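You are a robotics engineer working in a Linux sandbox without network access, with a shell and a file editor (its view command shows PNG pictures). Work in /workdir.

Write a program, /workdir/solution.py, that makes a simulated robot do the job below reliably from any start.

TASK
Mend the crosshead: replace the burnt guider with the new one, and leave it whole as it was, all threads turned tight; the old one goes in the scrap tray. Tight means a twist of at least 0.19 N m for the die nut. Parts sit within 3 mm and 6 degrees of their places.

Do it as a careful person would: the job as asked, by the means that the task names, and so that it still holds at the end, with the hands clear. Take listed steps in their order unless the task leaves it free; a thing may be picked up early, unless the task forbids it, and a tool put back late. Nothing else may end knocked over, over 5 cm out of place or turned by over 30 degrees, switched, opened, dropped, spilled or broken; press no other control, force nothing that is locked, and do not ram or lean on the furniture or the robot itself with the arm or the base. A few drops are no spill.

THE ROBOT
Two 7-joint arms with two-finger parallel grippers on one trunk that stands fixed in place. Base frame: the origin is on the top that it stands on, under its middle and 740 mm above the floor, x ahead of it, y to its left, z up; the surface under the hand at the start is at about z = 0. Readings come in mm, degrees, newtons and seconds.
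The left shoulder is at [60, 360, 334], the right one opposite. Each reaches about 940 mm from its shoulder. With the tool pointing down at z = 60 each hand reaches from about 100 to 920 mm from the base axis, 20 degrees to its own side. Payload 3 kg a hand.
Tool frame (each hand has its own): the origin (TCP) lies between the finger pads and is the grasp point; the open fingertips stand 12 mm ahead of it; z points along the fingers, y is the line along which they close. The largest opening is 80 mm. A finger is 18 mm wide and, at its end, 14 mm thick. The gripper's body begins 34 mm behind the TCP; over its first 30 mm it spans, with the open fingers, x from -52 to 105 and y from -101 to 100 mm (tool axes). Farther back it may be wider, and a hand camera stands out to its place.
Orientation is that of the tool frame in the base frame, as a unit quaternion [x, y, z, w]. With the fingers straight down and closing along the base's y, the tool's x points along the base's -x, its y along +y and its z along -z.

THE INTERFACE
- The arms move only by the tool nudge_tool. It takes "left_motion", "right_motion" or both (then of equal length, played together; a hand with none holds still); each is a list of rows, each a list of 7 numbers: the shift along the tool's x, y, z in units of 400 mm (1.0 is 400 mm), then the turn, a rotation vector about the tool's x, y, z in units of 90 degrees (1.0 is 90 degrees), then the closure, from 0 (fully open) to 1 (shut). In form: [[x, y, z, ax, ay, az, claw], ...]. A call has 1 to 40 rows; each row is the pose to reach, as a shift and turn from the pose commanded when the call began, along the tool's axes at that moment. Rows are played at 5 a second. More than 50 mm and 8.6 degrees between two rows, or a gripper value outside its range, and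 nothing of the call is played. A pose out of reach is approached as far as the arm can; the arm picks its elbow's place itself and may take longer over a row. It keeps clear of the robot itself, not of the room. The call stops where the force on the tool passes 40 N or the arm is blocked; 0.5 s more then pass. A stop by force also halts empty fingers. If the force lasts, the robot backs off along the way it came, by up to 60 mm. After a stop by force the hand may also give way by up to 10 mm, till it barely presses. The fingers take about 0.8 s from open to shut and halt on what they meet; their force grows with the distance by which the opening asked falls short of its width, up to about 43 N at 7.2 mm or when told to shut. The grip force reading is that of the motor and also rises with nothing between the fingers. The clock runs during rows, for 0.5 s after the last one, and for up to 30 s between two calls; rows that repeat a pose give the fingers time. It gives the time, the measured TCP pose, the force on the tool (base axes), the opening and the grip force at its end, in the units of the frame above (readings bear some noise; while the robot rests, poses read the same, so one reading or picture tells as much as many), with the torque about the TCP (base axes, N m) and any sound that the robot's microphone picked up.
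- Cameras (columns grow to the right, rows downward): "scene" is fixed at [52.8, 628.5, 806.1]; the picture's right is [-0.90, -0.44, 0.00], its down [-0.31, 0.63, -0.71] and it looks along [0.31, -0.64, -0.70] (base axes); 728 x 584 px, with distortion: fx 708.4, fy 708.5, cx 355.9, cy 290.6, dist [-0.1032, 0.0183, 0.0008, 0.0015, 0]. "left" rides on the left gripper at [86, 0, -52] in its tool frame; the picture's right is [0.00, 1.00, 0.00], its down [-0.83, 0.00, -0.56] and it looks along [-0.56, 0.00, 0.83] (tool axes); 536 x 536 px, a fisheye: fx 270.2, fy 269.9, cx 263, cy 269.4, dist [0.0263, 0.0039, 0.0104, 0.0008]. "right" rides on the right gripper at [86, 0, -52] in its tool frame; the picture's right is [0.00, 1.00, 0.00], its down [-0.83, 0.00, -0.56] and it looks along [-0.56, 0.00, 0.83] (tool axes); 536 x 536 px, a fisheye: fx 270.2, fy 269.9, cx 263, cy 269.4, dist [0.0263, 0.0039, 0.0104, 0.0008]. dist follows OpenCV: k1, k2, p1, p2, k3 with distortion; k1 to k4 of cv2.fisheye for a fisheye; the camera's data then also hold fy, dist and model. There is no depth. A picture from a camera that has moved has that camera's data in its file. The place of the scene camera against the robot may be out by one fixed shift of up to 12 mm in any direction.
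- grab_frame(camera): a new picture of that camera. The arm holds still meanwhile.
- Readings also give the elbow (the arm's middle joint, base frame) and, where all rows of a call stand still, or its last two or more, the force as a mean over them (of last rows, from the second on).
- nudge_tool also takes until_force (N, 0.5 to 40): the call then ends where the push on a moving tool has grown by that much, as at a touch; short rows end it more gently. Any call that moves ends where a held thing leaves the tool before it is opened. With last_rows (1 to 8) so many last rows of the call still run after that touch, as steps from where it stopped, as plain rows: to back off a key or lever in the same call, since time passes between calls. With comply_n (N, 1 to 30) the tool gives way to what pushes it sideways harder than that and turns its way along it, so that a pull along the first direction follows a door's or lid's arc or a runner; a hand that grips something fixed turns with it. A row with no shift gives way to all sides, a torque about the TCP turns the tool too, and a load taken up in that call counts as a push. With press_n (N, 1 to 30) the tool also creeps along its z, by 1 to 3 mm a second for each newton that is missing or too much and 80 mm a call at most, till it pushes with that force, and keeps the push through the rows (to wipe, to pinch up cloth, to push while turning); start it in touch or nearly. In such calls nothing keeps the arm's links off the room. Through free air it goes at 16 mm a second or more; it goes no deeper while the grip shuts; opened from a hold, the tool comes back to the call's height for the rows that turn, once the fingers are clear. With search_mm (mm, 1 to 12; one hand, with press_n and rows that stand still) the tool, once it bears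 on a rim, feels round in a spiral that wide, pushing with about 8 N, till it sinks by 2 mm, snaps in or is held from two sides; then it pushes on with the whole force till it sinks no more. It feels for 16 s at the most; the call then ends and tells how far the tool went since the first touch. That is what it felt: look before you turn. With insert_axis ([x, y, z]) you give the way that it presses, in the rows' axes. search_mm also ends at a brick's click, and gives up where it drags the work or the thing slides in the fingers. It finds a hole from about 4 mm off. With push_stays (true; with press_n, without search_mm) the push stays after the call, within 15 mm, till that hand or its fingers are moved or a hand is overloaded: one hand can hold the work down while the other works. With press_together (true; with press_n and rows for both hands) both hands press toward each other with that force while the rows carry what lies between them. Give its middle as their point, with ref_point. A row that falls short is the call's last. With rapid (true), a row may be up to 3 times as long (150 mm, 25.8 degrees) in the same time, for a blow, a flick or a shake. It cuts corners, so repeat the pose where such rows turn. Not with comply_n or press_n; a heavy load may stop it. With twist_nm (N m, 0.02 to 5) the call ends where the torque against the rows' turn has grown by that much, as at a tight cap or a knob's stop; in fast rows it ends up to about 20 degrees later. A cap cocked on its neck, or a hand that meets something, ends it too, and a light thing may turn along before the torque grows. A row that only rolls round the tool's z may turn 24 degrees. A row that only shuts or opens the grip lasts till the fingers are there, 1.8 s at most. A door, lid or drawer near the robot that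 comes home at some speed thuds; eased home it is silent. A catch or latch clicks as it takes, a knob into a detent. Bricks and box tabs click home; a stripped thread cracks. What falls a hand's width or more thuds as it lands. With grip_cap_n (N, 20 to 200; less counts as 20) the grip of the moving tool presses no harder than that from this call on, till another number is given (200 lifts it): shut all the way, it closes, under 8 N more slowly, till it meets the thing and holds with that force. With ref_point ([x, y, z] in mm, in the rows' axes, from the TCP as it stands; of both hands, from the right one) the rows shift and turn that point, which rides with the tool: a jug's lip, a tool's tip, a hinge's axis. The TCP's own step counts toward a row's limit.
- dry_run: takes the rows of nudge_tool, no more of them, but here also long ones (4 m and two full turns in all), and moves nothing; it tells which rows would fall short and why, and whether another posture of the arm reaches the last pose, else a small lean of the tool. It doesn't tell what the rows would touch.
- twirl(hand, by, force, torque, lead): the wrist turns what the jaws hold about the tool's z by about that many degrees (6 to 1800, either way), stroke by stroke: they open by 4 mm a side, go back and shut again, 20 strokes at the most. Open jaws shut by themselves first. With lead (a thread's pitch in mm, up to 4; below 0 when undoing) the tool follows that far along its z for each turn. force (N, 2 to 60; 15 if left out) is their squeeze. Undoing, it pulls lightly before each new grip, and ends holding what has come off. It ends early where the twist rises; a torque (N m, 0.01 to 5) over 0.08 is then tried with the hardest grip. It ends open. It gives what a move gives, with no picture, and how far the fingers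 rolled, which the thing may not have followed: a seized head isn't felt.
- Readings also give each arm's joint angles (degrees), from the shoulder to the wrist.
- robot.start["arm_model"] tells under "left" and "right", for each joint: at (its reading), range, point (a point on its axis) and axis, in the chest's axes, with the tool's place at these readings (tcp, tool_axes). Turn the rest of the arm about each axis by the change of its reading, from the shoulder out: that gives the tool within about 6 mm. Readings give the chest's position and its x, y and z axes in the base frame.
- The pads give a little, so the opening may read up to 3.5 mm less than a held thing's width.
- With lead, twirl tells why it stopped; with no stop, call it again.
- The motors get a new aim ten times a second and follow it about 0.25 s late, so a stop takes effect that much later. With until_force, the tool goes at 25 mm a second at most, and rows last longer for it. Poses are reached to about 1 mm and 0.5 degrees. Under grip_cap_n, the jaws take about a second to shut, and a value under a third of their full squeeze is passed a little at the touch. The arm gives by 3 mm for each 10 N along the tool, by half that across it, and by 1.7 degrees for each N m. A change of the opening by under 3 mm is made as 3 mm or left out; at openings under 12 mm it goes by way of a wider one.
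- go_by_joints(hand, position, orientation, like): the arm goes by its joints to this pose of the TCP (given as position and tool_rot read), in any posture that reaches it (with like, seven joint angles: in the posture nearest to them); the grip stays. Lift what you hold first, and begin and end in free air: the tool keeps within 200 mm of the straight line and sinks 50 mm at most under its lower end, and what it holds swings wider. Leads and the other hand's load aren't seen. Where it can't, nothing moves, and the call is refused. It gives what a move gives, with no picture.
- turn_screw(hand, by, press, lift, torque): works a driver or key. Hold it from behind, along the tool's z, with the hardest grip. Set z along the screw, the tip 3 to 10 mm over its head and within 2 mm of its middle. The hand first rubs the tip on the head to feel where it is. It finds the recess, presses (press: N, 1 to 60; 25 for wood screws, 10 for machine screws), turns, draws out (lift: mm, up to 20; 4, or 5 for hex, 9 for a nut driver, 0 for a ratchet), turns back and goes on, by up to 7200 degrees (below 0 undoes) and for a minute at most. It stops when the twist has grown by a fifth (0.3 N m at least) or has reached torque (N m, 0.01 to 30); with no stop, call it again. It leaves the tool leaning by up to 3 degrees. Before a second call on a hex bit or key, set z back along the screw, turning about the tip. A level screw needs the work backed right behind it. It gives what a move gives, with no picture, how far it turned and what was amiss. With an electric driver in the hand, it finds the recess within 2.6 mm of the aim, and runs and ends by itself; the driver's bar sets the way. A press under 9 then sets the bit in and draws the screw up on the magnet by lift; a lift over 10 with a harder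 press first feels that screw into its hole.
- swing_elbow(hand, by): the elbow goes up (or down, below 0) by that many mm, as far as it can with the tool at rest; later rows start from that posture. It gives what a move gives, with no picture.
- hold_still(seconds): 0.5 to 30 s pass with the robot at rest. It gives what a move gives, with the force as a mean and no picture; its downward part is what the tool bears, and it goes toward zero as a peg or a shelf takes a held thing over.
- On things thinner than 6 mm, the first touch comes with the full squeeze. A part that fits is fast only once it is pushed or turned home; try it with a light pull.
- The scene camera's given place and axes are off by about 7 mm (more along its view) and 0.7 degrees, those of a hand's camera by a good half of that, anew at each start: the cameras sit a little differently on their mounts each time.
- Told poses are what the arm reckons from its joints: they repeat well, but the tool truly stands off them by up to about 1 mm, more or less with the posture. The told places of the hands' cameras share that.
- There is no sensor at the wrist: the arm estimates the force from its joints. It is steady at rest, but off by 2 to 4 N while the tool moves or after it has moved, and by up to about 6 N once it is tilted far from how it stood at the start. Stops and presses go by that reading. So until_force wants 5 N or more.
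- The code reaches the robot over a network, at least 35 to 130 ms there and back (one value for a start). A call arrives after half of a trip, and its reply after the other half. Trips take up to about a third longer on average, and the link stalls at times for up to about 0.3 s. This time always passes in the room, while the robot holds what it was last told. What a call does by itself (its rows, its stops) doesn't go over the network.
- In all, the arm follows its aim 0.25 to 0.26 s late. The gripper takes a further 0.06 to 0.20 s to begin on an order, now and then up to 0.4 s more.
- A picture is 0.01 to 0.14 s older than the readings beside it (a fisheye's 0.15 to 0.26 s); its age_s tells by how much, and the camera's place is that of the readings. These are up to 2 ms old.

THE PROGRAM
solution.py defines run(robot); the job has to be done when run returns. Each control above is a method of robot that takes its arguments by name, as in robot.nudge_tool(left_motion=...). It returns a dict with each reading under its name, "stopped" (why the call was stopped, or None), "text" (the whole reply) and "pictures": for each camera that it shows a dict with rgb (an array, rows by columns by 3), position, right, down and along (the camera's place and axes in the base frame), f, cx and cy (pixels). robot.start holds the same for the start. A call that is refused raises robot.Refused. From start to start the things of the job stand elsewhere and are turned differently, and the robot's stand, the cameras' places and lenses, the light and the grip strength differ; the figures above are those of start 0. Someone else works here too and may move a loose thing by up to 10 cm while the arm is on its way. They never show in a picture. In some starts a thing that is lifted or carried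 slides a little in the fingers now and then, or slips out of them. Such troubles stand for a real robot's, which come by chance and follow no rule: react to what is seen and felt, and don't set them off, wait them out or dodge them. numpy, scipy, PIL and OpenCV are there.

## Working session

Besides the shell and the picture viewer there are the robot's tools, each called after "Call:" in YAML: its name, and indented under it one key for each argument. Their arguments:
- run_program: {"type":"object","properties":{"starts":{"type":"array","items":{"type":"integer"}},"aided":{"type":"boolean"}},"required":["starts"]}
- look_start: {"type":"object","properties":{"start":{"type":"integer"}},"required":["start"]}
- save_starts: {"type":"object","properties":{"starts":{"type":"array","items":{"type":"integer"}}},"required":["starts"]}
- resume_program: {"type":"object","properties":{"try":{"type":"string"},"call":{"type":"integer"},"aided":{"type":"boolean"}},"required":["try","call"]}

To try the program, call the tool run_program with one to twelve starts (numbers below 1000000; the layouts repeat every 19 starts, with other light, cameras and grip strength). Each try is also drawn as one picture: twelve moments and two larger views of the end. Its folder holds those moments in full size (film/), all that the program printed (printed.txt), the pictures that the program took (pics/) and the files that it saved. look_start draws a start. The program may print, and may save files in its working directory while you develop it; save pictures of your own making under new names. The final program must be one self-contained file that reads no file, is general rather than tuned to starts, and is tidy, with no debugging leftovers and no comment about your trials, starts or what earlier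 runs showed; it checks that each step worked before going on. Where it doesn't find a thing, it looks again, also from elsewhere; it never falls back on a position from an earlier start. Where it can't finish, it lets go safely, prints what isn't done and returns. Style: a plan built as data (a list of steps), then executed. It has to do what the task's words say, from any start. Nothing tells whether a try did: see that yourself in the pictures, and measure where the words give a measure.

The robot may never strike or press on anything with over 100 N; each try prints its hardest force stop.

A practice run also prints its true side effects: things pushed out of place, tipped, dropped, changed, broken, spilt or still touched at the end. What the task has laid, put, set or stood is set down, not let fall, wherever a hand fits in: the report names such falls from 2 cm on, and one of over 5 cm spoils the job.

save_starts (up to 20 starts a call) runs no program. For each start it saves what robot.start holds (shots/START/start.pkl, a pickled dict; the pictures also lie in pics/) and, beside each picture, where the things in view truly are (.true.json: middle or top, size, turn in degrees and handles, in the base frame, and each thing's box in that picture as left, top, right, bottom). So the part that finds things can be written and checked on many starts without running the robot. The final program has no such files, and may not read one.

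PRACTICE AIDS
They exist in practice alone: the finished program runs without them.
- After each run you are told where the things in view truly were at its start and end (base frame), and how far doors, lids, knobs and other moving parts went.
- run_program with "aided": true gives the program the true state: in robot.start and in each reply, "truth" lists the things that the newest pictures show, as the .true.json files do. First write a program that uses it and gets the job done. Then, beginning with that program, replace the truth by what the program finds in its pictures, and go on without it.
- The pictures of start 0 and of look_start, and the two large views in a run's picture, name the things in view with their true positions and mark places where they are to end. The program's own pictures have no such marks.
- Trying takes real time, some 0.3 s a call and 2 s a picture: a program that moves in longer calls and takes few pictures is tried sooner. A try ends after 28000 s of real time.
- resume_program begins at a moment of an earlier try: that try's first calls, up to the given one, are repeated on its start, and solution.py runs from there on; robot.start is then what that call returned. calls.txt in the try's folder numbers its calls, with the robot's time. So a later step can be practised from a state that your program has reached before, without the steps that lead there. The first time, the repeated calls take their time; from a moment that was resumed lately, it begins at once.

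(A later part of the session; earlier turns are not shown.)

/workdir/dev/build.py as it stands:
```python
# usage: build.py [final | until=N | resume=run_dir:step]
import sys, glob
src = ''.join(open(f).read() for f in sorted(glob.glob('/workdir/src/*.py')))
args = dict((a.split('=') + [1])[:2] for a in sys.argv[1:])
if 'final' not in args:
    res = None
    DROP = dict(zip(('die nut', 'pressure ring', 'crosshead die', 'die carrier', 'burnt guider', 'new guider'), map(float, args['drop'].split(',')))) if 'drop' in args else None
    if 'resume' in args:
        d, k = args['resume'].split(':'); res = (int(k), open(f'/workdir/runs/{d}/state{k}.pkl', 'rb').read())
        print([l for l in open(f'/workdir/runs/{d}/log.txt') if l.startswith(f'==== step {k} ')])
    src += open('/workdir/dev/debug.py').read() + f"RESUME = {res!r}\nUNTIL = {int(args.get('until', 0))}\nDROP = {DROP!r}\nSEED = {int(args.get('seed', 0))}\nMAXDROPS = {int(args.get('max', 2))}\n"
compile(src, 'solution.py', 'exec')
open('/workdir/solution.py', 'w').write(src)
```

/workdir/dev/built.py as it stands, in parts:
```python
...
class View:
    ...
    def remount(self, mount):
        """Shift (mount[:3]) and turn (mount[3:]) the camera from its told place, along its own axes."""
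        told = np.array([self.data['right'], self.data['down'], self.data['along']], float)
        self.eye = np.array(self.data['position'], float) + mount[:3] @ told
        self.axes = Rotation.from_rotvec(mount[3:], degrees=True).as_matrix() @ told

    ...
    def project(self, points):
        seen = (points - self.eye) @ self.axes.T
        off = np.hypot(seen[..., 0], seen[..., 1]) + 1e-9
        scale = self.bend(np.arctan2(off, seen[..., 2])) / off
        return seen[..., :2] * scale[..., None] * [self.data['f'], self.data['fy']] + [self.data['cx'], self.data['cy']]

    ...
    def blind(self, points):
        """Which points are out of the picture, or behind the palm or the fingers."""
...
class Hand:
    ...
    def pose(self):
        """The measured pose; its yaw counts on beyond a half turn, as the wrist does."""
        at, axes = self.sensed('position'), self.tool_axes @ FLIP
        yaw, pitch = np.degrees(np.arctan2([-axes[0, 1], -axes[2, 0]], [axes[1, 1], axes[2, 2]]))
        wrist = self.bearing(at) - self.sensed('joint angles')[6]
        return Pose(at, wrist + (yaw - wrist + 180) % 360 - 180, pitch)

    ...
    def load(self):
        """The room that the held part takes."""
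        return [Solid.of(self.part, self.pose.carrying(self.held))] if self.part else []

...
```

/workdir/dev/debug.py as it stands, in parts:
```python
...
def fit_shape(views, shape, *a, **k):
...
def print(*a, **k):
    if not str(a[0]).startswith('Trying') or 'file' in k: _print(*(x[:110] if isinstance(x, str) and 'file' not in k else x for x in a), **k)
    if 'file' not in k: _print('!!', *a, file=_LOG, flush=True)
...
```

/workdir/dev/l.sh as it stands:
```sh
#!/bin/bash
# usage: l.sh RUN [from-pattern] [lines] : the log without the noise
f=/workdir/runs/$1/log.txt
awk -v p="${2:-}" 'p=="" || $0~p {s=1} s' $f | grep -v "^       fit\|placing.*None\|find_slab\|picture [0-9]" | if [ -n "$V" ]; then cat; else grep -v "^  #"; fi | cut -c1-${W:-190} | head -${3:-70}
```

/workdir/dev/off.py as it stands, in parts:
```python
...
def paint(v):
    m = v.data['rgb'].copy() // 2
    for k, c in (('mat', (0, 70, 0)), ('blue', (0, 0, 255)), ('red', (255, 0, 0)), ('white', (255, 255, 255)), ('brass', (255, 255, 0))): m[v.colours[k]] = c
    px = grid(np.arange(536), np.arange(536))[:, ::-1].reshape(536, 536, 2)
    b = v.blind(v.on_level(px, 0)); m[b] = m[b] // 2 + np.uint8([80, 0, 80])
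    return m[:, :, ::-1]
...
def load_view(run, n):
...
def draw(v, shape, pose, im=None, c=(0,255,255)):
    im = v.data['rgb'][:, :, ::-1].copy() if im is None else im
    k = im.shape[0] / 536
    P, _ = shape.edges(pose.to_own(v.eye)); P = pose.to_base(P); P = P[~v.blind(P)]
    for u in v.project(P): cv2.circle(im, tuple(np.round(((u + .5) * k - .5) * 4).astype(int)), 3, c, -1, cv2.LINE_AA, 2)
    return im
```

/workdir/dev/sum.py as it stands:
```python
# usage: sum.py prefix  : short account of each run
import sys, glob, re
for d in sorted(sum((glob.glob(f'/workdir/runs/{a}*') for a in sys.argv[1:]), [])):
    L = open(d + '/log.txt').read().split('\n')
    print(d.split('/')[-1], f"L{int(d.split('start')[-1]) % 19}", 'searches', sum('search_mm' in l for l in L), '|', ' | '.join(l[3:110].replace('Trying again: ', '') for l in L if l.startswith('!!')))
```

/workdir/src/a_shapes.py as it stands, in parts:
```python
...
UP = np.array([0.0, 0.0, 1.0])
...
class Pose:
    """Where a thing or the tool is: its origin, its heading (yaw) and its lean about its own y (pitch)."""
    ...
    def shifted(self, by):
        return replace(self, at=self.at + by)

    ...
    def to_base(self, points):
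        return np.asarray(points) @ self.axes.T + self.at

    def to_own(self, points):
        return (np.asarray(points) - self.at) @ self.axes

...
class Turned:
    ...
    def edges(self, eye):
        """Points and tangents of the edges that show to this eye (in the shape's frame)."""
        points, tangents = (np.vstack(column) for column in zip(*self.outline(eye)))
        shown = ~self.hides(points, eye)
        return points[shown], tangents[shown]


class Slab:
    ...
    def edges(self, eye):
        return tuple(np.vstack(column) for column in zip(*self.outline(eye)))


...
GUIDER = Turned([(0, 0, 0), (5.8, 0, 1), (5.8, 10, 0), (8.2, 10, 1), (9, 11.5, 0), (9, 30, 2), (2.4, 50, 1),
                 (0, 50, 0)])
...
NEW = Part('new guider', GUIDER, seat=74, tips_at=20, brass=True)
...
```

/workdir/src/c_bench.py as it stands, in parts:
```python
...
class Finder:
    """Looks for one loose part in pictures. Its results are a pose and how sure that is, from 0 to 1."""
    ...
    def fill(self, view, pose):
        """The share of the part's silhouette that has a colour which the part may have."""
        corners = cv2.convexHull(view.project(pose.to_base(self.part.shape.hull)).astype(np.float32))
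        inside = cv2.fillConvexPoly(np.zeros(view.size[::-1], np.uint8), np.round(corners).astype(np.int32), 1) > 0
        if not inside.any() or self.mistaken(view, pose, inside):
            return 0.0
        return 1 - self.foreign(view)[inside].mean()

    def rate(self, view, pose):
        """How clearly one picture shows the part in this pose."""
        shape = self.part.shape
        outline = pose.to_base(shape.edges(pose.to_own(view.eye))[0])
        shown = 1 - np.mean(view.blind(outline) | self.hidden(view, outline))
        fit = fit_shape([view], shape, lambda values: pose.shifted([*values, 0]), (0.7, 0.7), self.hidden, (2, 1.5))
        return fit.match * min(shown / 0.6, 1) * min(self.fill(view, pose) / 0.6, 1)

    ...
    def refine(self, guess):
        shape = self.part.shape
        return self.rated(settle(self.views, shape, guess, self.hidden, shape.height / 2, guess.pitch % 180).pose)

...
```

```bash
cd /workdir; W=200 dev/l.sh 052_start767 "" 60; grep -n "40 N\|force on" runs/052_start767/log.txt | cut -c1-330
```

```text
      T new guider [205, 150, 99] y132 t0; die carrier [205, 150, 103] y-120 t0; crosshead die [445, -176, 17] y-134 t0; pressure ring [326, 20, 6] y-149 t0; die nut [441, -126, 36] y-127 t0; leaflet 
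==== step 8 fit the die carrier (after call 0, t 334.8)
>> take  die carrier
    choose_grasp  die carrier P([ 534.8 -115.1    0. ] y120 p0.0) -> G(P([ 534.8 -115.1   30.5] y120 p0.0) o66 held P([  0.    0.  -30.5] y0 p0.0))
      T burnt guider [300, -118, 29] y-150 t0
    near die carrier P([ 534.8 -115.1    0. ] y120 p0.0) -> P([ 534.8 -114.5    0. ] y120 p0.0) 0.00
!! Trying again: the die carrier is not where it was.
>> recover  the die carrier is not where it was
>> retrieve  die carrier
>> search  die carrier [ 534.8 -115.1    0. ]
    anywhere die carrier -> P([313.1 -86.3   8.7] y188 p37.9) 0.34
    anywhere die carrier -> P([205.7 151.5  85.4] y191 p1.1) 0.43
    anywhere die carrier -> P([204.6 150.6  86. ] y-5 p1.0) 0.68
>> take  die carrier
    choose_grasp  die carrier P([204.6 150.6  86. ] y-5 p1.0) -> G(P([205.1 150.6 116.6] y120 p0.0) o66 held P([  0.3   0.  -30.6] y0 p-0.5))
    near die carrier P([204.6 150.6  86. ] y-5 p1.0) -> P([205.  150.1  86. ] y-9 p1.0) 0.73
      T die carrier [206, 149, 186] y-120 t0
>> insert  die carrier
    placing  P([204.7 150.6 103. ] y0 p0.0) -> P([204.7 150.6 115.6] y120 p0.5)
      T die carrier [205, 150, 161] y-116 t1
    fit_load  die carrier P([  0.3   0.  -30.6] y0 p-0.5) True -> Fit([-0.7 -0.2 -0.1  0. ] m0.66)
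    fit_load  die carrier P([  0.3   0.  -30.6] y0 p-0.5) False -> Fit([ 0.7 -0.1 -1.  -0.7] m0.69)
    sight_head   -> P([204.8 150.3   0. ] y-0 p0.0)
      T die carrier [205, 150, 149] y-116 t0
      T die carrier [205, 151, 126] y-116 t1
      T die carrier [205, 150, 105] y-116 t1
      T die carrier [205, 150, 103] y-116 t0
    sight_head   -> P([204.6 150.3   0. ] y-0 p0.0)
    height_on_head  die carrier  -> 0.65
==== step 9 fit the die (after call 47, t 488.9)
>> take  crosshead die
    choose_grasp  crosshead die P([ 445.  -175.1    0. ] y75 p0.0) -> G(P([ 445.  -175.1   22.5] y75 p0.0) o54 held P([  0.    0.  -22.5] y0 p0.0))
    near crosshead die P([ 445.  -175.1    0. ] y75 p0.0) -> P([ 444.6 -175.4    0. ] y75 p0.0) 0.66
!! Trying again: the hand met something on its way down to the crosshead die.
>> recover  the hand met something on its way down to the crosshead die
>> take_stock 
    near die nut P([444.7 -69.6   0. ] y90 p0.0) -> P([450.4 -74.2   0. ] y90 p0.0) 0.03
    near pressure ring P([324.8  20.    0. ] y60 p0.0) -> P([325.5  21.4   0. ] y60 p0.0) 0.74
    near crosshead die P([ 444.6 -175.4    0. ] y75 p0.0) -> P([ 444.7 -175.7    0. ] y75 p0.0) 0.73
>> retrieve  die nut
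>> search  die nut [444.7 -69.6   0. ]
    anywhere die nut -> P([ 440.6 -125.8    0. ] y0 p0.0) 0.76
>> take  crosshead die
    choose_grasp  crosshead die P([ 444.7 -175.7    0. ] y75 p0.0) -> G(P([ 444.7 -175.7   25.2] y90 p-25.0) o54 held P([-10.6   0.  -22.8] y0 p25.0))
    near crosshead die P([ 444.7 -175.7    0. ] y75 p0.0) -> P([ 444.6 -176.1    0. ] y75 p0.0) 0.63
      T crosshead die [444, -176, 99] y-134 t0
>> insert  crosshead die
    placing  P([204.7 150.6 130. ] y0 p0.0) -> P([204.7 150.6 138.2] y120 p-25.0)
      T crosshead die [206, 152, 162] y-105 t1
    fit_load  crosshead die P([-10.6   0.  -22.8] y0 p25.0) True -> Fit([ 2.  -0.5 -0.   0.7] m0.70)
    fit_load  crosshead die P([-10.6   0.  -22.8] y0 p25.0) False -> Fit([ 2.  -0.5 -0.2  2.2] m0.70)
    sight_head   -> P([204.9 149.7   0. ] y-0 p0.0)
      T crosshead die [204, 148, 149] y-104 t1
      T crosshead die [206, 149, 133] y-104 t1
      T crosshead die [206, 149, 130] y-104 t1
    sight_head   -> P([204.9 150.2   0. ] y-0 p0.0)
    height_on_head  crosshead die  -> -0.21
==== step 10 fit the pressure ring (after call 99, t 586.3)
>> take  pressure ring
    choose_grasp  pressure ring P([325.5  21.4   0. ] y60 p0.0) -> G(P([325.5  21.4  13.5] y60 p0.0) o66 held P([  0.    0.  -13.5] y0 p0.0))
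63:  #42 r t485.2 n7 {'until_force': 7} p[204.5, 150.9, 116.9] y120 p0.5 F[1.0, 1.3, -0.8] Mz0.17 w37.6 f40.6 q[38, 21, 34, 130, -22, 33, -29] stopped in row 6 (right hand): the force on the tool changed by as much as was asked; the commanded pose now lies on the row's lin 
82:  #53 r t497.9 n3 {'until_force': 8} p[445.0, -175.5, 26.3] y75 p-0.2 F[0.2, 0.6, 1.1] Mz0.07 w54.8 f0.0 q[12, 22, 9, 148, -17, 10, -36] stopped in row 3 (right hand): the force on the tool changed by as much as was asked; the commanded pose now lies on the row's lin 
139:  #94 r t582.0 n8 {'until_force': 7} p[205.6, 148.6, 138.0] y120 p-25.9 F[0.3, 1.2, 1.2] Mz0.04 w25.3 f40.4 q[37, 15, 36, 139, 43, 14, -89] stopped in row 7 (right hand): the force on the tool changed by as much as was asked; the commanded pose now lies on the row's lin 
175:  #114 r t608.7 n7 {'until_force': 7} p[205.6, 150.1, 146.7] y120 p0.1 F[0.2, 0.5, 0.1] Mz-0.05 w37.0 f40.8 q[54, 14, 19, 131, -8, 35, -40] stopped in row 7 (right hand): the force on the tool changed by as much as was asked; the commanded pose now lies on the row's lin 
213:  #135 r t637.6 n8 {'until_force': 7} p[204.9, 150.0, 137.5] y120 p0.3 F[-0.1, 3.0, -7.2] Mz0.11 w51.7 f40.5 q[54, 15, 18, 131, -9, 34, -39] stopped in row 3 (right hand): the force on the tool changed by as much as was asked; the commanded pose now lies on the row's lin 
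```

```bash
cd /workdir; paste <(grep grab_frame runs/050_start765/calls.txt) <(ls runs/050_start765/pics | grep 'right.png' | tail -n +2) | sed -n '24,44p'; head -5 runs/050_start765/calls.txt; python dev/build.py resume=051_start765:9
```

```text
174 314.4 s grab_frame	205_right.png
183 325.4 s grab_frame	214_right.png
187 329.0 s grab_frame	218_right.png
197 344.9 s grab_frame	229_right.png
200 348.5 s grab_frame	232_right.png
203 354.2 s grab_frame	236_right.png
206 357.7 s grab_frame	239_right.png
210 382.6 s grab_frame	244_right.png
215 390.0 s grab_frame	249_right.png
218 393.5 s grab_frame	252_right.png
221 398.9 s grab_frame	256_right.png
224 402.4 s grab_frame	259_right.png
229 442.7 s grab_frame	265_right.png
232 447.0 s grab_frame	268_right.png
235 452.8 s grab_frame	271_right.png
238 457.0 s grab_frame	275_right.png
241 488.7 s grab_frame	279_right.png
246 521.9 s grab_frame	285_right.png
249 526.0 s grab_frame	288_right.png
252 531.6 s grab_frame	291_right.png
255 535.6 s grab_frame	294_right.png
1 2.4 s nudge_tool
2 4.7 s nudge_tool
3 4.8 s grab_frame
4 7.2 s nudge_tool
5 7.3 s grab_frame
['==== step 9 fit the die (after call 172, t 293.8)\n']
```

Call:
resume_program:
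  try: "050_start765"
  call: 210
  aided: true

```text
start 765: the program ran to its end; ended at 663 s after 162 calls; force stops 0; side effects: none; picture: runs/053_start765/film.png
truly, at the start (base frame, mm): new guider middle [301.0, 36.0, 25.0], turned -127.0 degrees; crosshead die middle [305.0, 150.0, 130.0], turned -90.0 degrees; pressure ring middle [305.0, 150.0, 139.0], turned -90.0 degrees; die nut middle [305.0, 150.0, 115.0], turned -90.0 degrees; scrap top [364.0, -88.0, 4.0], turned -112.0 degrees; leaflet middle [509.0, 241.0, 133.0], turned -81.0 degrees
truly, at the end (base frame, mm): new guider middle [305.0, 149.0, 99.0], turned -126.0 degrees; crosshead die middle [305.0, 149.0, 130.0], turned -33.0 degrees; pressure ring middle [306.0, 148.0, 139.0], turned -86.0 degrees; die nut middle [305.0, 150.0, 115.0], turned -102.0 degrees; burnt guider middle [365.0, -88.0, 29.0], turned -75.0 degrees; scrap top [364.0, -88.0, 4.0], turned -112.0 degrees; leaflet middle [509.0, 241.0, 133.0], turned -81.0 degrees; scrap tray middle [364.0, -88.0, 18.0], turned -112.0 degrees
The crosshead is mended.
cpu 44 calls 162 pics 19
```

```bash
cd /workdir; V=1 W=170 dev/l.sh 053_start765 "" 48
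```

```text
      T new guider [305, 150, 99] y-126 t0; crosshead die [552, -9, 17] y-109 t0; pressure ring [160, -40, 6] y-75 t0; die nut [160, 66, 36] y-86 t0; burnt guider [365, -
==== step 9 fit the die (after call 0, t 382.6)
>> take  crosshead die
    choose_grasp  crosshead die P([504.7 -85.1   0. ] y90 p0.0) -> G(P([504.7 -85.1  22.5] y90 p0.0) o54 held P([  0.    0.  -22.5] y0 p0.0))
  #3 r t384.8 n6  p[504.5, -84.9, 92.8] y90 p-0.2 F[0.3, -0.2, 0.9] Mz-0.24 w54.0 f0.2 q[32, 19, 0, 133, 0, 26, -58]  
    near crosshead die P([504.7 -85.1   0. ] y90 p0.0) -> P([502.3 -84.8   0. ] y90 p0.0) 0.00
!! Trying again: the crosshead die is not where it was.
>> recover  the crosshead die is not where it was
  #5 r t386.0 n1  p[504.0, -85.7, 92.8] y90 p-0.2 F[0.3, -0.2, 0.9] Mz-0.2 w68.0 f0.0 q[32, 19, -1, 133, 0, 26, -58]  
  #6 r t386.9 n2  p[504.0, -85.6, 92.7] y90 p0.1 F[0.4, -0.2, 1.2] Mz-0.2 w68.0 f0.0 q[32, 19, 0, 132, 0, 27, -58]  
>> retrieve  crosshead die
>> search  crosshead die [504.7 -85.1   0. ]
  #8 r t392.1 n23  p[504.3, -85.4, 220.3] y-53 p0.1 F[0.2, 0.4, -1.7] Mz-0.24 w79.9 f0.0 q[47, 4, -15, 131, 1, 44, 83]  
  #11 r t395.7 n14  p[504.6, -85.0, 220.3] y32 p-0.1 F[-0.5, 0.0, 0.2] Mz-0.21 w79.9 f0.0 q[42, 4, -10, 131, 1, 44, 0]  
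      T die carrier [305, 149, 103] y-90 t0
  #14 r t400.7 n15  p[504.7, -84.7, 219.8] y122 p-0.0 F[0.4, -1.0, -0.1] Mz-0.06 w79.9 f0.1 q[36, 4, -5, 131, 0, 44, -90]  
  #17 r t404.2 n14  p[505.0, -85.0, 220.1] y-153 p0.1 F[0.3, -1.4, -1.2] Mz0.03 w79.9 f0.1 q[31, 4, 0, 131, 0, 44, -174]  
    anywhere crosshead die -> P([552.8 -10.1   0. ] y-0 p0.0) 0.72
>> take  crosshead die
    choose_grasp  crosshead die P([552.8 -10.1   0. ] y-0 p0.0) -> None
>> make_room  crosshead die
    choose_grasp  crosshead die P([552.8 -10.1   0. ] y-0 p0.0) -> None
    choose_grasp  crosshead die P([552.8 -10.1   0. ] y-0 p0.0) -> None
    choose_grasp  crosshead die P([552.8 -10.1   0. ] y-0 p0.0) -> None
    choose_grasp  crosshead die P([552.8 -10.1   0. ] y-0 p0.0) -> G(P([552.8 -20.   16.2] y90 p-25.0) o54 held P([  2.2  -0.  -18.9] y0 p25.0))
  #21 r t439.8 n23  p[552.4, -20.1, 94.5] y90 p-14.9 F[0.0, -2.9, 1.0] Mz-0.12 w54.0 f0.2 q[34, 27, 0, 121, 29, 26, -82]  
    near crosshead die P([552.8 -10.1   0. ] y-0 p0.0) -> P([552.8 -10.4   0. ] y-0 p0.0) 0.59
  #23 r t441.2 n3  p[553.4, -20.5, 95.9] y90 p-25.3 F[1.6, -2.4, 0.1] Mz-0.03 w54.0 f0.1 q[23, 27, 10, 122, 45, 23, -99]  
  #24 r t445.1 n3 {'until_force': 8} p[552.4, -20.9, 16.2] y90 p-24.7 F[0.5, -3.3, 1.9] Mz-0.09 w54.0 f0.2 q[21, 39, 13, 117, 50, 16, -106]  
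  #25 r t446.3 n1 {'grip_cap_n': 200} p[552.3, -20.8, 16.2] y90 p-24.7 F[0.5, -3.2, 1.9] Mz-0.11 w25.2 f31.2 q[21, 39, 13, 117, 50, 16, -106]  
  #26 r t447.9 n5  p[552.5, -21.0, 96.7] y90 p-24.7 F[0.2, -2.6, -1.5] Mz0.02 w25.2 f30.3 q[23, 27, 9, 122, 44, 23, -98]  
      T crosshead die [552, -9, 98] y-109 t0
>> insert  crosshead die
    placing  P([305.3 149.3 130. ] y0 p0.0) -> P([307.9 139.7 129.2] y105 p-25.0)
  #29 r t452.8 n20  p[307.4, 139.8, 160.4] y105 p-25.0 F[-0.8, -1.2, 1.1] Mz0.03 w25.2 f30.7 q[44, 13, 20, 135, 42, 17, -80]  
      T crosshead die [305, 151, 161] y-94 t0
    fit_load  crosshead die P([  2.2  -0.  -18.9] y0 p25.0) True -> Fit([ 1.5 -0.2  0.1 -0.9] m0.59)
    fit_load  crosshead die P([  2.2  -0.  -18.9] y0 p25.0) False -> Fit([ 0.8 -0.5  0.2 -5. ] m0.68)
    sight_head   -> P([305.5 149.8   0. ] y-0 p0.0)
  #31 r t454.1 n2  p[307.8, 138.8, 147.4] y105 p-24.2 F[0.8, -1.7, 0.0] Mz-0.08 w25.2 f30.6 q[44, 15, 20, 134, 41, 16, -81]  
      T crosshead die [305, 150, 148] y-93 t1
  #32 r t456.0 n7 {'until_force': 7} p[308.3, 138.5, 135.2] y105 p-23.7 F[1.4, -2.1, 0.4] Mz0.0 w25.2 f31.4 q[44, 17, 20, 134, 41, 15, -81] stopped in row 6 (right hand):
      T crosshead die [305, 150, 136] y-93 t1
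  #33 r t473.1 n2 {'press_n': 10, 'search_mm': 3} p[306.6, 138.0, 134.9] y102 p-24.2 F[-0.4, -3.4, 8.7] Mz-0.1 w25.2 f31.3 q[43, 17, 21, 135, 41, 12, -78]  ['the right to
  #34 r t474.3 n3  p[305.9, 136.8, 154.9] y102 p-24.0 F[-0.6, -1.5, -1.0] Mz-0.1 w25.2 f30.7 q[43, 14, 20, 135, 40, 15, -75]  
      T crosshead die [304, 148, 155] y-97 t0
>> park 
    placing  P([505. -70.  17.] y0 p0.0) 0.00 -> P([507.7 -81.   16.1] y105 p-24.1)
```

```bash
cd /workdir; python dev/build.py
```

```text
(no output)
```

Call:
run_program:
  starts: [772,773,774,775,776,777,778,779,780,781,782,783]
  aided: true

```text
start 772: the program ran to its end; ended at 722 s after 342 calls; force stops 0; side effects: none; picture: runs/054_start772/film.png
truly, at the start (base frame, mm): new guider middle [186.0, 153.0, 25.0], turned 48.0 degrees; crosshead die middle [255.0, 200.0, 130.0], turned -90.0 degrees; pressure ring middle [255.0, 200.0, 139.0], turned -90.0 degrees; die nut middle [255.0, 200.0, 115.0], turned -90.0 degrees; scrap top [330.0, -11.0, 4.0], turned -66.0 degrees; leaflet middle [579.0, 154.0, 133.0], turned -100.0 degrees; scrap tray middle [330.0, -11.0, 18.0], turned -66.0 degrees
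truly, at the end (base frame, mm): new guider middle [255.0, 200.0, 99.0], turned 108.0 degrees; crosshead die middle [256.0, 200.0, 130.0], turned -77.0 degrees; pressure ring middle [256.0, 200.0, 139.0], turned -87.0 degrees; die nut middle [255.0, 200.0, 115.0], turned -94.0 degrees; burnt guider middle [329.0, -14.0, 29.0], turned -150.0 degrees; scrap top [330.0, -11.0, 4.0], turned -66.0 degrees; scrap tray middle [330.0, -11.0, 18.0], turned -66.0 degrees; leaflet middle [579.0, 154.0, 133.0], turned -100.0 degrees
The crosshead is mended.
cpu 204 calls 342 pics 43

start 773: the program ran to its end; ended at 492 s after 288 calls; force stops 1, the hardest at 40 N; side effects: none; picture: runs/054_start773/film.png
truly, at the start (base frame, mm): new guider middle [151.0, -37.0, 25.0], turned 126.0 degrees; crosshead die middle [255.0, 50.0, 130.0], turned -90.0 degrees; pressure ring middle [255.0, 50.0, 139.0], turned -90.0 degrees; die nut middle [255.0, 50.0, 115.0], turned -90.0 degrees; scrap top [321.0, -98.0, 4.0], turned -173.0 degrees; leaflet middle [579.0, 65.0, 133.0], turned -94.0 degrees
truly, at the end (base frame, mm): crosshead die middle [255.0, 50.0, 130.0], turned -82.0 degrees; pressure ring middle [255.0, 49.0, 139.0], turned -90.0 degrees; die nut middle [255.0, 50.0, 115.0], turned -105.0 degrees; burnt guider middle [320.0, -98.0, 29.0], turned -105.0 degrees; scrap top [321.0, -98.0, 4.0], turned -173.0 degrees; scrap tray middle [321.0, -98.0, 18.0], turned -173.0 degrees; leaflet middle [579.0, 65.0, 133.0], turned -94.0 degrees
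The crosshead is mended.
cpu 44 calls 288 pics 33

start 774: the program ran to its end; ended at 473 s after 288 calls; force stops 0; side effects: none; picture: runs/054_start774/film.png
truly, at the start (base frame, mm): new guider middle [427.0, 66.0, 25.0], turned -155.0 degrees; crosshead die middle [305.0, 150.0, 130.0], turned -90.0 degrees; pressure ring middle [305.0, 150.0, 139.0], turned -90.0 degrees; die nut middle [305.0, 150.0, 115.0], turned -90.0 degrees; scrap top [364.0, -118.0, 4.0], turned -60.0 degrees; leaflet middle [605.0, 119.0, 133.0], turned -82.0 degrees; scrap tray middle [364.0, -118.0, 18.0], turned -60.0 degrees
truly, at the end (base frame, mm): new guider middle [305.0, 150.0, 99.0], turned -141.0 degrees; crosshead die middle [306.0, 149.0, 130.0], turned -136.0 degrees; pressure ring middle [306.0, 149.0, 139.0], turned -90.0 degrees; die nut middle [305.0, 150.0, 115.0], turned -104.0 degrees; burnt guider middle [364.0, -120.0, 29.0], turned -134.0 degrees; scrap top [364.0, -118.0, 4.0], turned -60.0 degrees; leaflet middle [605.0, 119.0, 133.0], turned -82.0 degrees; scrap tray middle [364.0, -118.0, 18.0], turned -60.0 degrees
The crosshead is mended.
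cpu 44 calls 288 pics 33

start 775: the program ran to its end; ended at 581 s after 378 calls; force stops 0; side effects: none; picture: runs/054_start775/film.png
truly, at the start (base frame, mm): new guider middle [146.0, -116.0, 25.0], turned -142.0 degrees; crosshead die middle [255.0, 0.0, 130.0], turned -90.0 degrees; pressure ring middle [255.0, 0.0, 139.0], turned -90.0 degrees; die nut middle [255.0, 0.0, 115.0], turned -90.0 degrees; scrap top [322.0, -249.0, 4.0], turned -89.0 degrees; leaflet middle [560.0, -79.0, 133.0], turned -100.0 degrees
truly, at the end (base frame, mm): crosshead die middle [256.0, 0.0, 130.0], turned -90.0 degrees; pressure ring middle [255.0, 0.0, 139.0], turned -84.0 degrees; die nut middle [255.0, 0.0, 115.0], turned -101.0 degrees; burnt guider middle [321.0, -249.0, 29.0], turned 118.0 degrees; scrap top [322.0, -249.0, 4.0], turned -89.0 degrees; leaflet middle [560.0, -79.0, 133.0], turned -100.0 degrees; scrap tray middle [322.0, -249.0, 18.0], turned -89.0 degrees
The crosshead is mended.
cpu 69 calls 378 pics 43

start 776: the program ran to its end; ended at 487 s after 325 calls; force stops 0; side effects: none; picture: runs/054_start776/film.png
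truly, at the start (base frame, mm): crosshead die middle [255.0, 50.0, 130.0], turned -90.0 degrees; pressure ring middle [255.0, 50.0, 139.0], turned -90.0 degrees; die nut middle [255.0, 50.0, 115.0], turned -90.0 degrees; scrap top [287.0, -119.0, 4.0], turned 108.0 degrees; leaflet middle [516.0, 142.0, 133.0], turned -98.0 degrees
truly, at the end (base frame, mm): crosshead die middle [256.0, 49.0, 130.0], turned -90.0 degrees; pressure ring middle [256.0, 50.0, 139.0], turned -90.0 degrees; die nut middle [255.0, 50.0, 115.0], turned -92.0 degrees; burnt guider middle [287.0, -121.0, 29.0], turned -150.0 degrees; scrap top [287.0, -119.0, 4.0], turned 108.0 degrees; scrap tray middle [287.0, -119.0, 18.0], turned 108.0 degrees; leaflet middle [516.0, 142.0, 133.0], turned -98.0 degrees
The crosshead is mended.
cpu 34 calls 325 pics 35

start 777: the program ran to its end; ended at 477 s after 287 calls; force stops 0; side effects: none; picture: runs/054_start777/film.png
truly, at the start (base frame, mm): new guider middle [201.0, 114.0, 25.0], turned -10.0 degrees; crosshead die middle [255.0, 200.0, 130.0], turned -90.0 degrees; pressure ring middle [255.0, 200.0, 139.0], turned -90.0 degrees; die nut middle [255.0, 200.0, 115.0], turned -90.0 degrees; scrap top [307.0, 7.0, 4.0], turned -3.0 degrees; leaflet middle [568.0, 259.0, 133.0], turned -94.0 degrees; scrap tray middle [307.0, 7.0, 18.0], turned -3.0 degrees
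truly, at the end (base frame, mm): crosshead die middle [256.0, 199.0, 130.0], turned -90.0 degrees; pressure ring middle [256.0, 199.0, 139.0], turned -90.0 degrees; die nut middle [255.0, 200.0, 115.0], turned -94.0 degrees; burnt guider middle [308.0, 6.0, 29.0], turned -106.0 degrees; scrap top [307.0, 7.0, 4.0], turned -3.0 degrees; scrap tray middle [307.0, 7.0, 18.0], turned -3.0 degrees; leaflet middle [568.0, 259.0, 133.0], turned -94.0 degrees
The crosshead is mended.
cpu 46 calls 287 pics 33

start 778: the program ran to its end; ended at 475 s after 291 calls; force stops 0; side effects: none; picture: runs/054_start778/film.png
truly, at the start (base frame, mm): new guider middle [174.0, -41.0, 25.0], turned 30.0 degrees; crosshead die middle [305.0, 100.0, 130.0], turned -90.0 degrees; pressure ring middle [305.0, 100.0, 139.0], turned -90.0 degrees; die nut middle [305.0, 100.0, 115.0], turned -90.0 degrees; scrap top [397.0, -158.0, 4.0], turned -102.0 degrees; leaflet middle [494.0, 157.0, 133.0], turned -83.0 degrees; scrap tray middle [397.0, -158.0, 18.0], turned -102.0 degrees
truly, at the end (base frame, mm): new guider middle [305.0, 100.0, 99.0], turned 15.0 degrees; crosshead die middle [305.0, 99.0, 130.0], turned -61.0 degrees; pressure ring middle [306.0, 99.0, 139.0], turned -90.0 degrees; die nut middle [305.0, 100.0, 115.0], turned -99.0 degrees; burnt guider middle [396.0, -159.0, 29.0], turned -120.0 degrees; scrap top [397.0, -158.0, 4.0], turned -102.0 degrees; leaflet middle [494.0, 157.0, 133.0], turned -83.0 degrees; scrap tray middle [397.0, -158.0, 18.0], turned -102.0 degrees
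The crosshead is mended.
cpu 46 calls 291 pics 34

start 779: the program ran to its end; ended at 600 s after 339 calls; force stops 0; side effects: none; picture: runs/054_start779/film.png
truly, at the start (base frame, mm): new guider middle [219.0, 127.0, 25.0], turned 142.0 degrees; crosshead die middle [305.0, 150.0, 130.0], turned -90.0 degrees; pressure ring middle [305.0, 150.0, 139.0], turned -90.0 degrees; die nut middle [305.0, 150.0, 115.0], turned -90.0 degrees; scrap top [362.0, -37.0, 4.0], turned 131.0 degrees; leaflet middle [614.0, 115.0, 133.0], turned -91.0 degrees; scrap tray middle [362.0, -37.0, 18.0], turned 131.0 degrees
truly, at the end (base frame, mm): new guider middle [305.0, 150.0, 99.0], turned -109.0 degrees; crosshead die middle [305.0, 150.0, 130.0], turned -86.0 degrees; pressure ring middle [305.0, 150.0, 139.0], turned -89.0 degrees; die nut middle [305.0, 150.0, 115.0], turned -25.0 degrees; burnt guider middle [362.0, -39.0, 29.0], turned -120.0 degrees; scrap top [362.0, -37.0, 4.0], turned 131.0 degrees; scrap tray middle [362.0, -37.0, 18.0], turned 131.0 degrees; leaflet middle [614.0, 115.0, 133.0], turned -91.0 degrees
The crosshead is mended.
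cpu 88 calls 339 pics 44

start 780: the program ran to its end; ended at 501 s after 312 calls; force stops 1, the hardest at 40 N; side effects: none; picture: runs/054_start780/film.png
truly, at the start (base frame, mm): new guider middle [302.0, 85.0, 9.0], turned -82.0 degrees; crosshead die middle [205.0, 150.0, 130.0], turned -90.0 degrees; pressure ring middle [205.0, 150.0, 139.0], turned -90.0 degrees; die nut middle [205.0, 150.0, 115.0], turned -90.0 degrees; scrap top [284.0, -112.0, 4.0], turned -93.0 degrees; leaflet middle [459.0, 51.0, 133.0], turned -88.0 degrees
truly, at the end (base frame, mm): new guider middle [205.0, 150.0, 99.0], turned 124.0 degrees; crosshead die middle [206.0, 150.0, 130.0], turned -89.0 degrees; pressure ring middle [206.0, 150.0, 139.0], turned -89.0 degrees; die nut middle [205.0, 150.0, 115.0], turned -96.0 degrees; burnt guider middle [286.0, -114.0, 29.0], turned -121.0 degrees; scrap top [284.0, -112.0, 4.0], turned -93.0 degrees; leaflet middle [459.0, 51.0, 133.0], turned -88.0 degrees; scrap tray middle [284.0, -112.0, 18.0], turned -93.0 degrees
The crosshead is mended.
cpu 34 calls 312 pics 33

start 781: the program ran to its end; ended at 478 s after 289 calls; force stops 1, the hardest at 40 N; side effects: none; picture: runs/054_start781/film.png
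truly, at the start (base frame, mm): new guider middle [260.0, 37.0, 25.0], turned -115.0 degrees; crosshead die middle [255.0, 150.0, 130.0], turned -90.0 degrees; pressure ring middle [255.0, 150.0, 139.0], turned -90.0 degrees; die nut middle [255.0, 150.0, 115.0], turned -90.0 degrees; scrap top [328.0, -117.0, 4.0], turned -89.0 degrees; leaflet middle [535.0, 230.0, 133.0], turned -97.0 degrees
truly, at the end (base frame, mm): new guider middle [255.0, 150.0, 99.0], turned -101.0 degrees; crosshead die middle [256.0, 149.0, 130.0], turned -82.0 degrees; pressure ring middle [256.0, 149.0, 139.0], turned 165.0 degrees; die nut middle [255.0, 150.0, 115.0], turned 12.0 degrees; burnt guider middle [329.0, -118.0, 29.0], turned -106.0 degrees; scrap top [328.0, -117.0, 4.0], turned -89.0 degrees; leaflet middle [535.0, 230.0, 133.0], turned -97.0 degrees; scrap tray middle [328.0, -117.0, 18.0], turned -89.0 degrees
The crosshead is mended.
cpu 34 calls 289 pics 33

start 782: the program ran to its end; ended at 489 s after 295 calls; force stops 0; side effects: none; picture: runs/054_start782/film.png
truly, at the start (base frame, mm): new guider middle [155.0, -38.0, 25.0], turned 104.0 degrees; crosshead die middle [255.0, 50.0, 130.0], turned -90.0 degrees; die nut middle [255.0, 50.0, 115.0], turned -90.0 degrees; scrap top [311.0, -203.0, 4.0], turned 82.0 degrees; leaflet middle [552.0, 125.0, 133.0], turned -83.0 degrees
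truly, at the end (base frame, mm): crosshead die middle [256.0, 49.0, 130.0], turned -90.0 degrees; pressure ring middle [256.0, 49.0, 139.0], turned -90.0 degrees; die nut middle [255.0, 50.0, 115.0], turned -105.0 degrees; burnt guider middle [311.0, -203.0, 29.0], turned -120.0 degrees; scrap top [311.0, -203.0, 4.0], turned 82.0 degrees; leaflet middle [552.0, 125.0, 133.0], turned -83.0 degrees; scrap tray middle [311.0, -203.0, 18.0], turned 82.0 degrees
The crosshead is mended.
cpu 44 calls 295 pics 33

start 783: the program ran to its end; ended at 550 s after 313 calls; force stops 0; side effects: none; picture: runs/054_start783/film.png
truly, at the start (base frame, mm): new guider middle [329.0, -267.0, 25.0], turned -64.0 degrees; crosshead die middle [305.0, 0.0, 130.0], turned -90.0 degrees; pressure ring middle [305.0, 0.0, 139.0], turned -90.0 degrees; die nut middle [305.0, 0.0, 115.0], turned -90.0 degrees; scrap top [369.0, -164.0, 4.0], turned -172.0 degrees; leaflet middle [584.0, -3.0, 133.0], turned -86.0 degrees; scrap tray middle [369.0, -164.0, 18.0], turned -172.0 degrees
truly, at the end (base frame, mm): new guider middle [305.0, 0.0, 99.0], turned 116.0 degrees; crosshead die middle [305.0, -1.0, 130.0], turned -86.0 degrees; pressure ring middle [305.0, -2.0, 139.0], turned -84.0 degrees; die nut middle [305.0, 0.0, 115.0], turned -100.0 degrees; burnt guider middle [367.0, -164.0, 29.0], turned -120.0 degrees; scrap top [369.0, -164.0, 4.0], turned -172.0 degrees; scrap tray middle [369.0, -164.0, 18.0], turned -172.0 degrees; leaflet middle [584.0, -3.0, 133.0], turned -86.0 degrees
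The crosshead is mended.
cpu 71 calls 313 pics 37
```

```bash
cd /workdir; python dev/sum.py 054; tail -5 solution.py | cut -c1-100; cp -r src dev/src_v7
```

```text
054_start772 L12 searches 3 | The crosshead is mended. | cpu 204 calls 342 pics 43
054_start773 L13 searches 2 | The crosshead is mended. | cpu 44 calls 288 pics 33
054_start774 L14 searches 1 | The crosshead is mended. | cpu 44 calls 288 pics 33
054_start775 L15 searches 1 | the pressure ring has slipped from the fingers. | the die carrier has slipped from the fingers. | the burnt guider has slipped from the fingers. | The crosshead is mended. | cpu 69 calls 378 pics 43
054_start776 L16 searches 0 | The crosshead is mended. | cpu 34 calls 325 pics 35
054_start777 L17 searches 1 | The crosshead is mended. | cpu 46 calls 287 pics 33
054_start778 L18 searches 3 | The crosshead is mended. | cpu 46 calls 291 pics 34
054_start779 L0 searches 1 | the new guider has slipped from the fingers. | the die nut has slipped from the fingers. | The crosshead is mended. | cpu 88 calls 339 pics 44
054_start780 L1 searches 3 | The crosshead is mended. | cpu 34 calls 312 pics 33
054_start781 L2 searches 1 | The crosshead is mended. | cpu 34 calls 289 pics 33
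054_start782 L3 searches 0 | The crosshead is mended. | cpu 44 calls 295 pics 33
054_start783 L4 searches 2 | the pressure ring has slipped from the fingers. | The crosshead is mended. | cpu 71 calls 313 pics 37
RESUME = None
UNTIL = 0
DROP = None
SEED = 0
MAXDROPS = 2
```

```bash
cd /workdir; grep -n -E "^(====|>> search|    anywhere|    near new|!!)" runs/054_start772/log.txt | cut -c1-150 | head -40; grep -n -E "^(>> search|    anywhere|    near new|!!)" runs/051_start767/log.txt | cut -c1-150
```

```text
2:==== step 0 find the crosshead (after call 0, t 0.0)
8:==== step 1 measure the crosshead (after call 5, t 6.3)
20:    anywhere new guider -> P([186.3 152.1   0. ] y0 p0.0) 0.48
21:==== step 2 unscrew the die nut and set it aside (after call 14, t 20.2)
78:==== step 3 take off the pressure ring (after call 57, t 129.3)
113:==== step 4 take off the die (after call 75, t 155.2)
148:==== step 5 take off the die carrier (after call 93, t 180.0)
185:==== step 6 put the burnt guider in the scrap tray (after call 111, t 207.0)
224:==== step 7 fit the new guider (after call 130, t 233.7)
226:>> search  new guider [255.4 199.    0. ]
239:    anywhere new guider -> P([186.3 151.9   0. ] y0 p0.0) 0.46
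244:    anywhere new guider -> P([186.3 152.3   0. ] y0 p0.0) 0.42
249:    anywhere new guider -> P([401.8 118.5   0. ] y-0 p0.0) 0.45
252:    anywhere new guider -> P([187.  152.5   0. ] y0 p0.0) 0.47
259:    anywhere new guider -> P([187.7 151.9   0. ] y0 p0.0) 0.45
262:    anywhere new guider -> P([187.8 151.9   0. ] y0 p0.0) 0.41
267:    anywhere new guider -> P([188.  152.2   0. ] y0 p0.0) 0.49
271:    near new guider P([188.  152.2   0. ] y0 p0.0) -> P([186.6 152.    0. ] y0 p0.0) 0.66
304:==== step 8 fit the die carrier (after call 186, t 471.6)
345:==== step 9 fit the die (after call 208, t 514.1)
381:==== step 10 fit the pressure ring (after call 228, t 540.5)
417:==== step 11 put on the die nut (after call 248, t 582.2)
455:==== step 12 tighten the die nut (after call 269, t 608.7)
536:==== step 13 withdraw (after call 339, t 718.1)
540:!! The crosshead is mended.
541:!! cpu 204 calls 342 pics 43
20:    anywhere new guider -> P([192.4  62.    0. ] y0 p0.0) 0.62
237:    near new guider P([192.4  62.    0. ] y0 p0.0) -> P([192.1  61.6   0. ] y0 p0.0) 0.64
354:!! Trying again: the hand met something on its way down to the pressure ring.
372:>> search  die nut [444.7 -69.6   0. ]
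385:    anywhere die nut -> P([395.1  -1.7   0. ] y0 p0.0) 0.81
524:!! The crosshead is mended.
525:!! cpu 69 calls 323 pics 42
```

```bash
cd /workdir/dev; cat > t34.py <<'EOF'
from off import *
run = sys.argv[1]; ims = []
for n in map(int, sys.argv[2].split(',')):
    v, b, T = load_view(run, n); b.loose.pop(NEW, None)
    t = T['new guider']; pose = Pose(np.array([*t['centre'][:2], 0.0]))
    f = Finder(NEW, b, [v]); p, s = f.refine(pose)
    outline = p.to_base(GUIDER.edges(p.to_own(v.eye))[0]); shown = 1 - np.mean(v.blind(outline) | f.hidden(v, outline))
    fit = fit_shape([v], GUIDER, lambda values: p.shifted([*values, 0]), (0.7, 0.7), f.hidden, (2, 1.5))
    print(n, v.hand.at, round(v.hand.yaw), p.at, 'score %.2f shown %.2f match %.2f fill %.2f' % (s, shown, fit.match, f.fill(v, p)))
    u = np.clip(v.project(pose.at + UP * 25).astype(int), 40, 495)
    crop = lambda m, k=1: cv2.resize(m[k*(u[1]-40):k*(u[1]+40), k*(u[0]-40):k*(u[0]+40)], (200, 200), interpolation=cv2.INTER_CUBIC)
    big = draw(v, GUIDER, p, cv2.resize(v.data['rgb'][:, :, ::-1], None, fx=3, fy=3))
    ims.append(np.vstack([crop(v.data['rgb'][:, :, ::-1].copy()), crop(paint(v).copy()), crop(big, 3)]))
cv2.imwrite('/workdir/pics/a.png', np.hstack(ims))
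EOF
sed -n '226,271p' ../runs/054_start772/log.txt | grep picture | tr '\n' ' '; python t34.py 054_start772 3,4,5,17,18,19,20,21
```

```text
  #133 picture 17   #136 picture 18   #139 picture 19   #142 picture 20   #147 picture 21   #150 picture 22   #153 picture 23   #158 picture 24   #161 picture 25   #164 picture 26   #168 picture 27 3 [256.3 193.5 205.1] 226 [186. 153.   0.] score 0.00 shown 0.00 match 0.00 fill 0.00
4 [256.2 193.9 204.3] 116 [187.83 155.39   0.  ] score 0.39 shown 0.95 match 0.74 fill 0.31
5 [256.2 193.6 204.9] 6 [189.19 149.46   0.  ] score 0.52 shown 1.00 match 0.73 fill 0.42
17 [255.8 199.3 219.1] -14 [186.46 151.73   0.  ] score 0.63 shown 1.00 match 0.79 fill 0.48
18 [255.2 199.2 219.8] 70 [186.16 152.21   0.  ] score 0.27 shown 1.00 match 0.64 fill 0.25
19 [255.1 198.5 220.7] 161 [186.04 152.15   0.  ] score 0.31 shown 0.93 match 0.69 fill 0.27
20 [255.5 199.3 219.4] 246 [186.21 152.15   0.  ] score 0.43 shown 0.83 match 0.65 fill 0.40
21 [ 340.  -120.1  330.4] 0 [187.94 151.27   0.  ] score 0.54 shown 0.92 match 0.68 fill 0.48
```

View /workdir/pics/a.png

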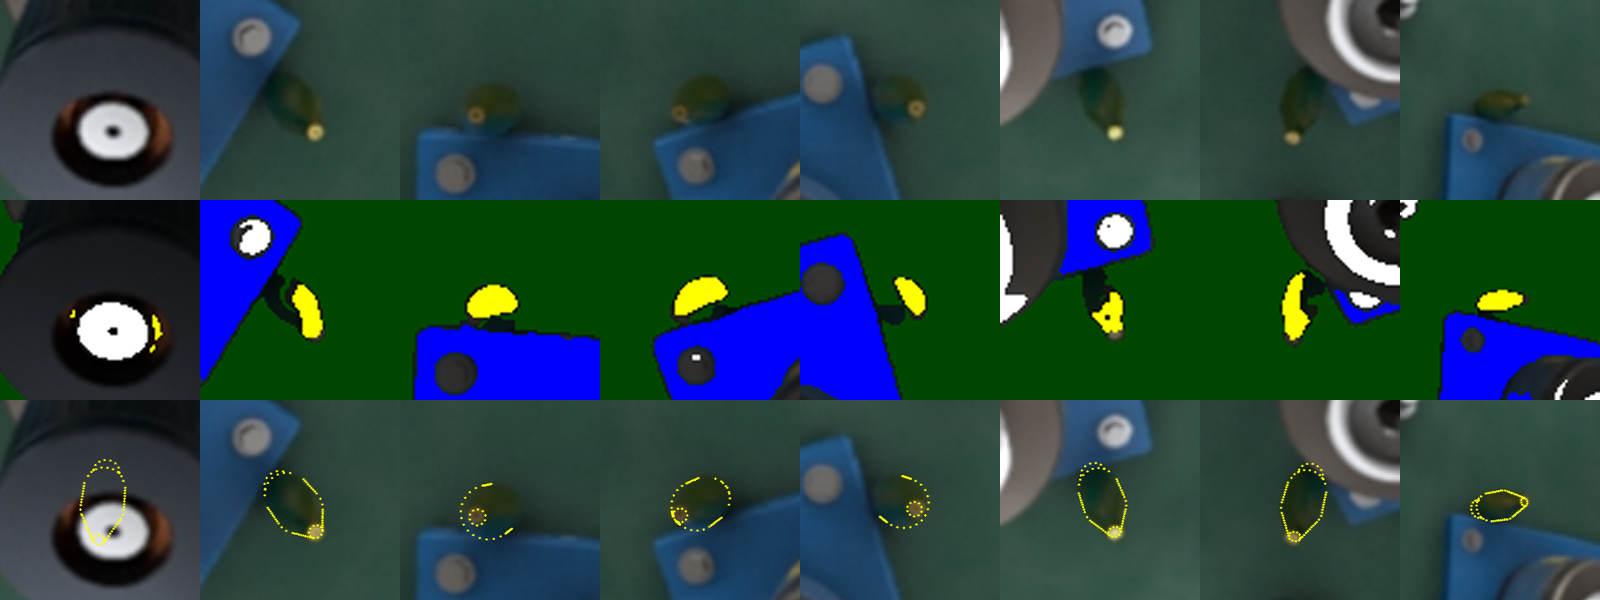

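```bash
cd /workdir/dev; cat > t35.py <<'EOF'
from off import *
out = []
for d in sorted(glob.glob('/workdir/runs/054*') + glob.glob('/workdir/runs/04[58]*') + glob.glob('/workdir/runs/03[0-9]*')):
    run = d.split('/')[-1]; row = []
    for n in (3, 4, 5):
        try: v, b, T = load_view(run, n); v.remount(load_view(run, 6)[0].mount if False else pickle.load(open(d + '/view06.pkl', 'rb'))['mount']); b = load_view(run, 6)[1]
        except Exception as e: continue
        t = T.get('new guider')
        if not t or t['tilt'] > 5 or len(b.fitted) < 5: continue
        b.loose.pop(NEW, None); f = Finder(NEW, b, [v]); p, s = f.refine(Pose(np.array([*t['centre'][:2], 0.0])))
        outline = p.to_base(GUIDER.edges(p.to_own(v.eye))[0]); shown = 1 - np.mean(v.blind(outline) | f.hidden(v, outline))
        if shown < 0.85: continue
        corners = cv2.convexHull(v.project(p.to_base(GUIDER.hull)).astype(np.float32))
        inside = cv2.fillConvexPoly(np.zeros(v.size[::-1], np.uint8), np.round(corners).astype(np.int32), 1) > 0
        c = v.colours
        out.append((c['brass'][inside].mean(), 1 - (c['mat'] | c['blue'] | c['red'])[inside].mean(), s, int(run.split('start')[-1]) % 19))
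out = np.array(out); print(len(out))
for k, name in enumerate(('brass', 'generic', 'score')): print(name, np.percentile(out[:, k], (0, 2, 5, 10, 25, 50, 90)))
print(out[out[:, 0].argsort()[:14]])
EOF
python t35.py; cat > t36.py <<'EOF'
from off import *
V = [load_view('054_start772', n) for n in (19, 20, 21, 22)]; b = V[-1][1]; b.loose.pop(NEW, None)
print({p.name: q.at for p, q in b.loose.items()})
ims = []
for v, _, _ in V:
    f = Finder(NEW, b, [v]); p = Pose(np.array([401.8, 118.5, 0]))
    print(f.rate(v, p), f.fill(v, p))
    u = np.clip(v.project(p.at + UP * 25).astype(int), 40, 495)
    crop = lambda m, k=1: cv2.resize(m[k*(u[1]-40):k*(u[1]+40), k*(u[0]-40):k*(u[0]+40)], (200, 200), interpolation=cv2.INTER_CUBIC)
    big = draw(v, GUIDER, p, cv2.resize(v.data['rgb'][:, :, ::-1], None, fx=3, fy=3))
    ims.append(np.vstack([crop(paint(v).copy()), crop(big, 3)]))
cv2.imwrite('/workdir/pics/a.png', np.hstack(ims))
EOF
python t36.py
```

```text
128
brass [0.27 0.31 0.39 0.45 0.66 0.75 0.81]
generic [0.61 0.63 0.68 0.72 0.83 0.89 0.92]
score [0.32 0.38 0.46 0.53 0.6  0.65 0.76]
[[ 0.27  0.74  0.34 12.  ]
 [ 0.28  0.73  0.32 12.  ]
 [ 0.3   0.76  0.37 12.  ]
 [ 0.32  0.76  0.39 12.  ]
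 [ 0.33  0.72  0.38 12.  ]
 [ 0.38  0.85  0.54  7.  ]
 [ 0.39  0.68  0.46 12.  ]
 [ 0.4   0.69  0.54  7.  ]
 [ 0.41  0.68  0.5   7.  ]
 [ 0.41  0.61  0.43  0.  ]
 [ 0.42  0.71  0.51 12.  ]
 [ 0.44  0.63  0.62  0.  ]
 [ 0.45  0.72  0.55 12.  ]
 [ 0.45  0.91  0.69  7.  ]]
{'die nut': array([415.24, 216.  ,   0.  ]), 'pressure ring': array([399.77, 125.08,   0.  ]), 'crosshead die': array([130.37,  80.11,   0.  ]), 'die carrier': array([ 385.5 , -145.01,    0.  ]), 'burnt guider': array([330.36, -13.87,   4.  ])}
0.4850286802429286 0.5915492957746479
0.07912762229887157 0.3973214285714286
0.38721255585477643 0.6009615384615384
0.48098522210265665 0.5923913043478262
```

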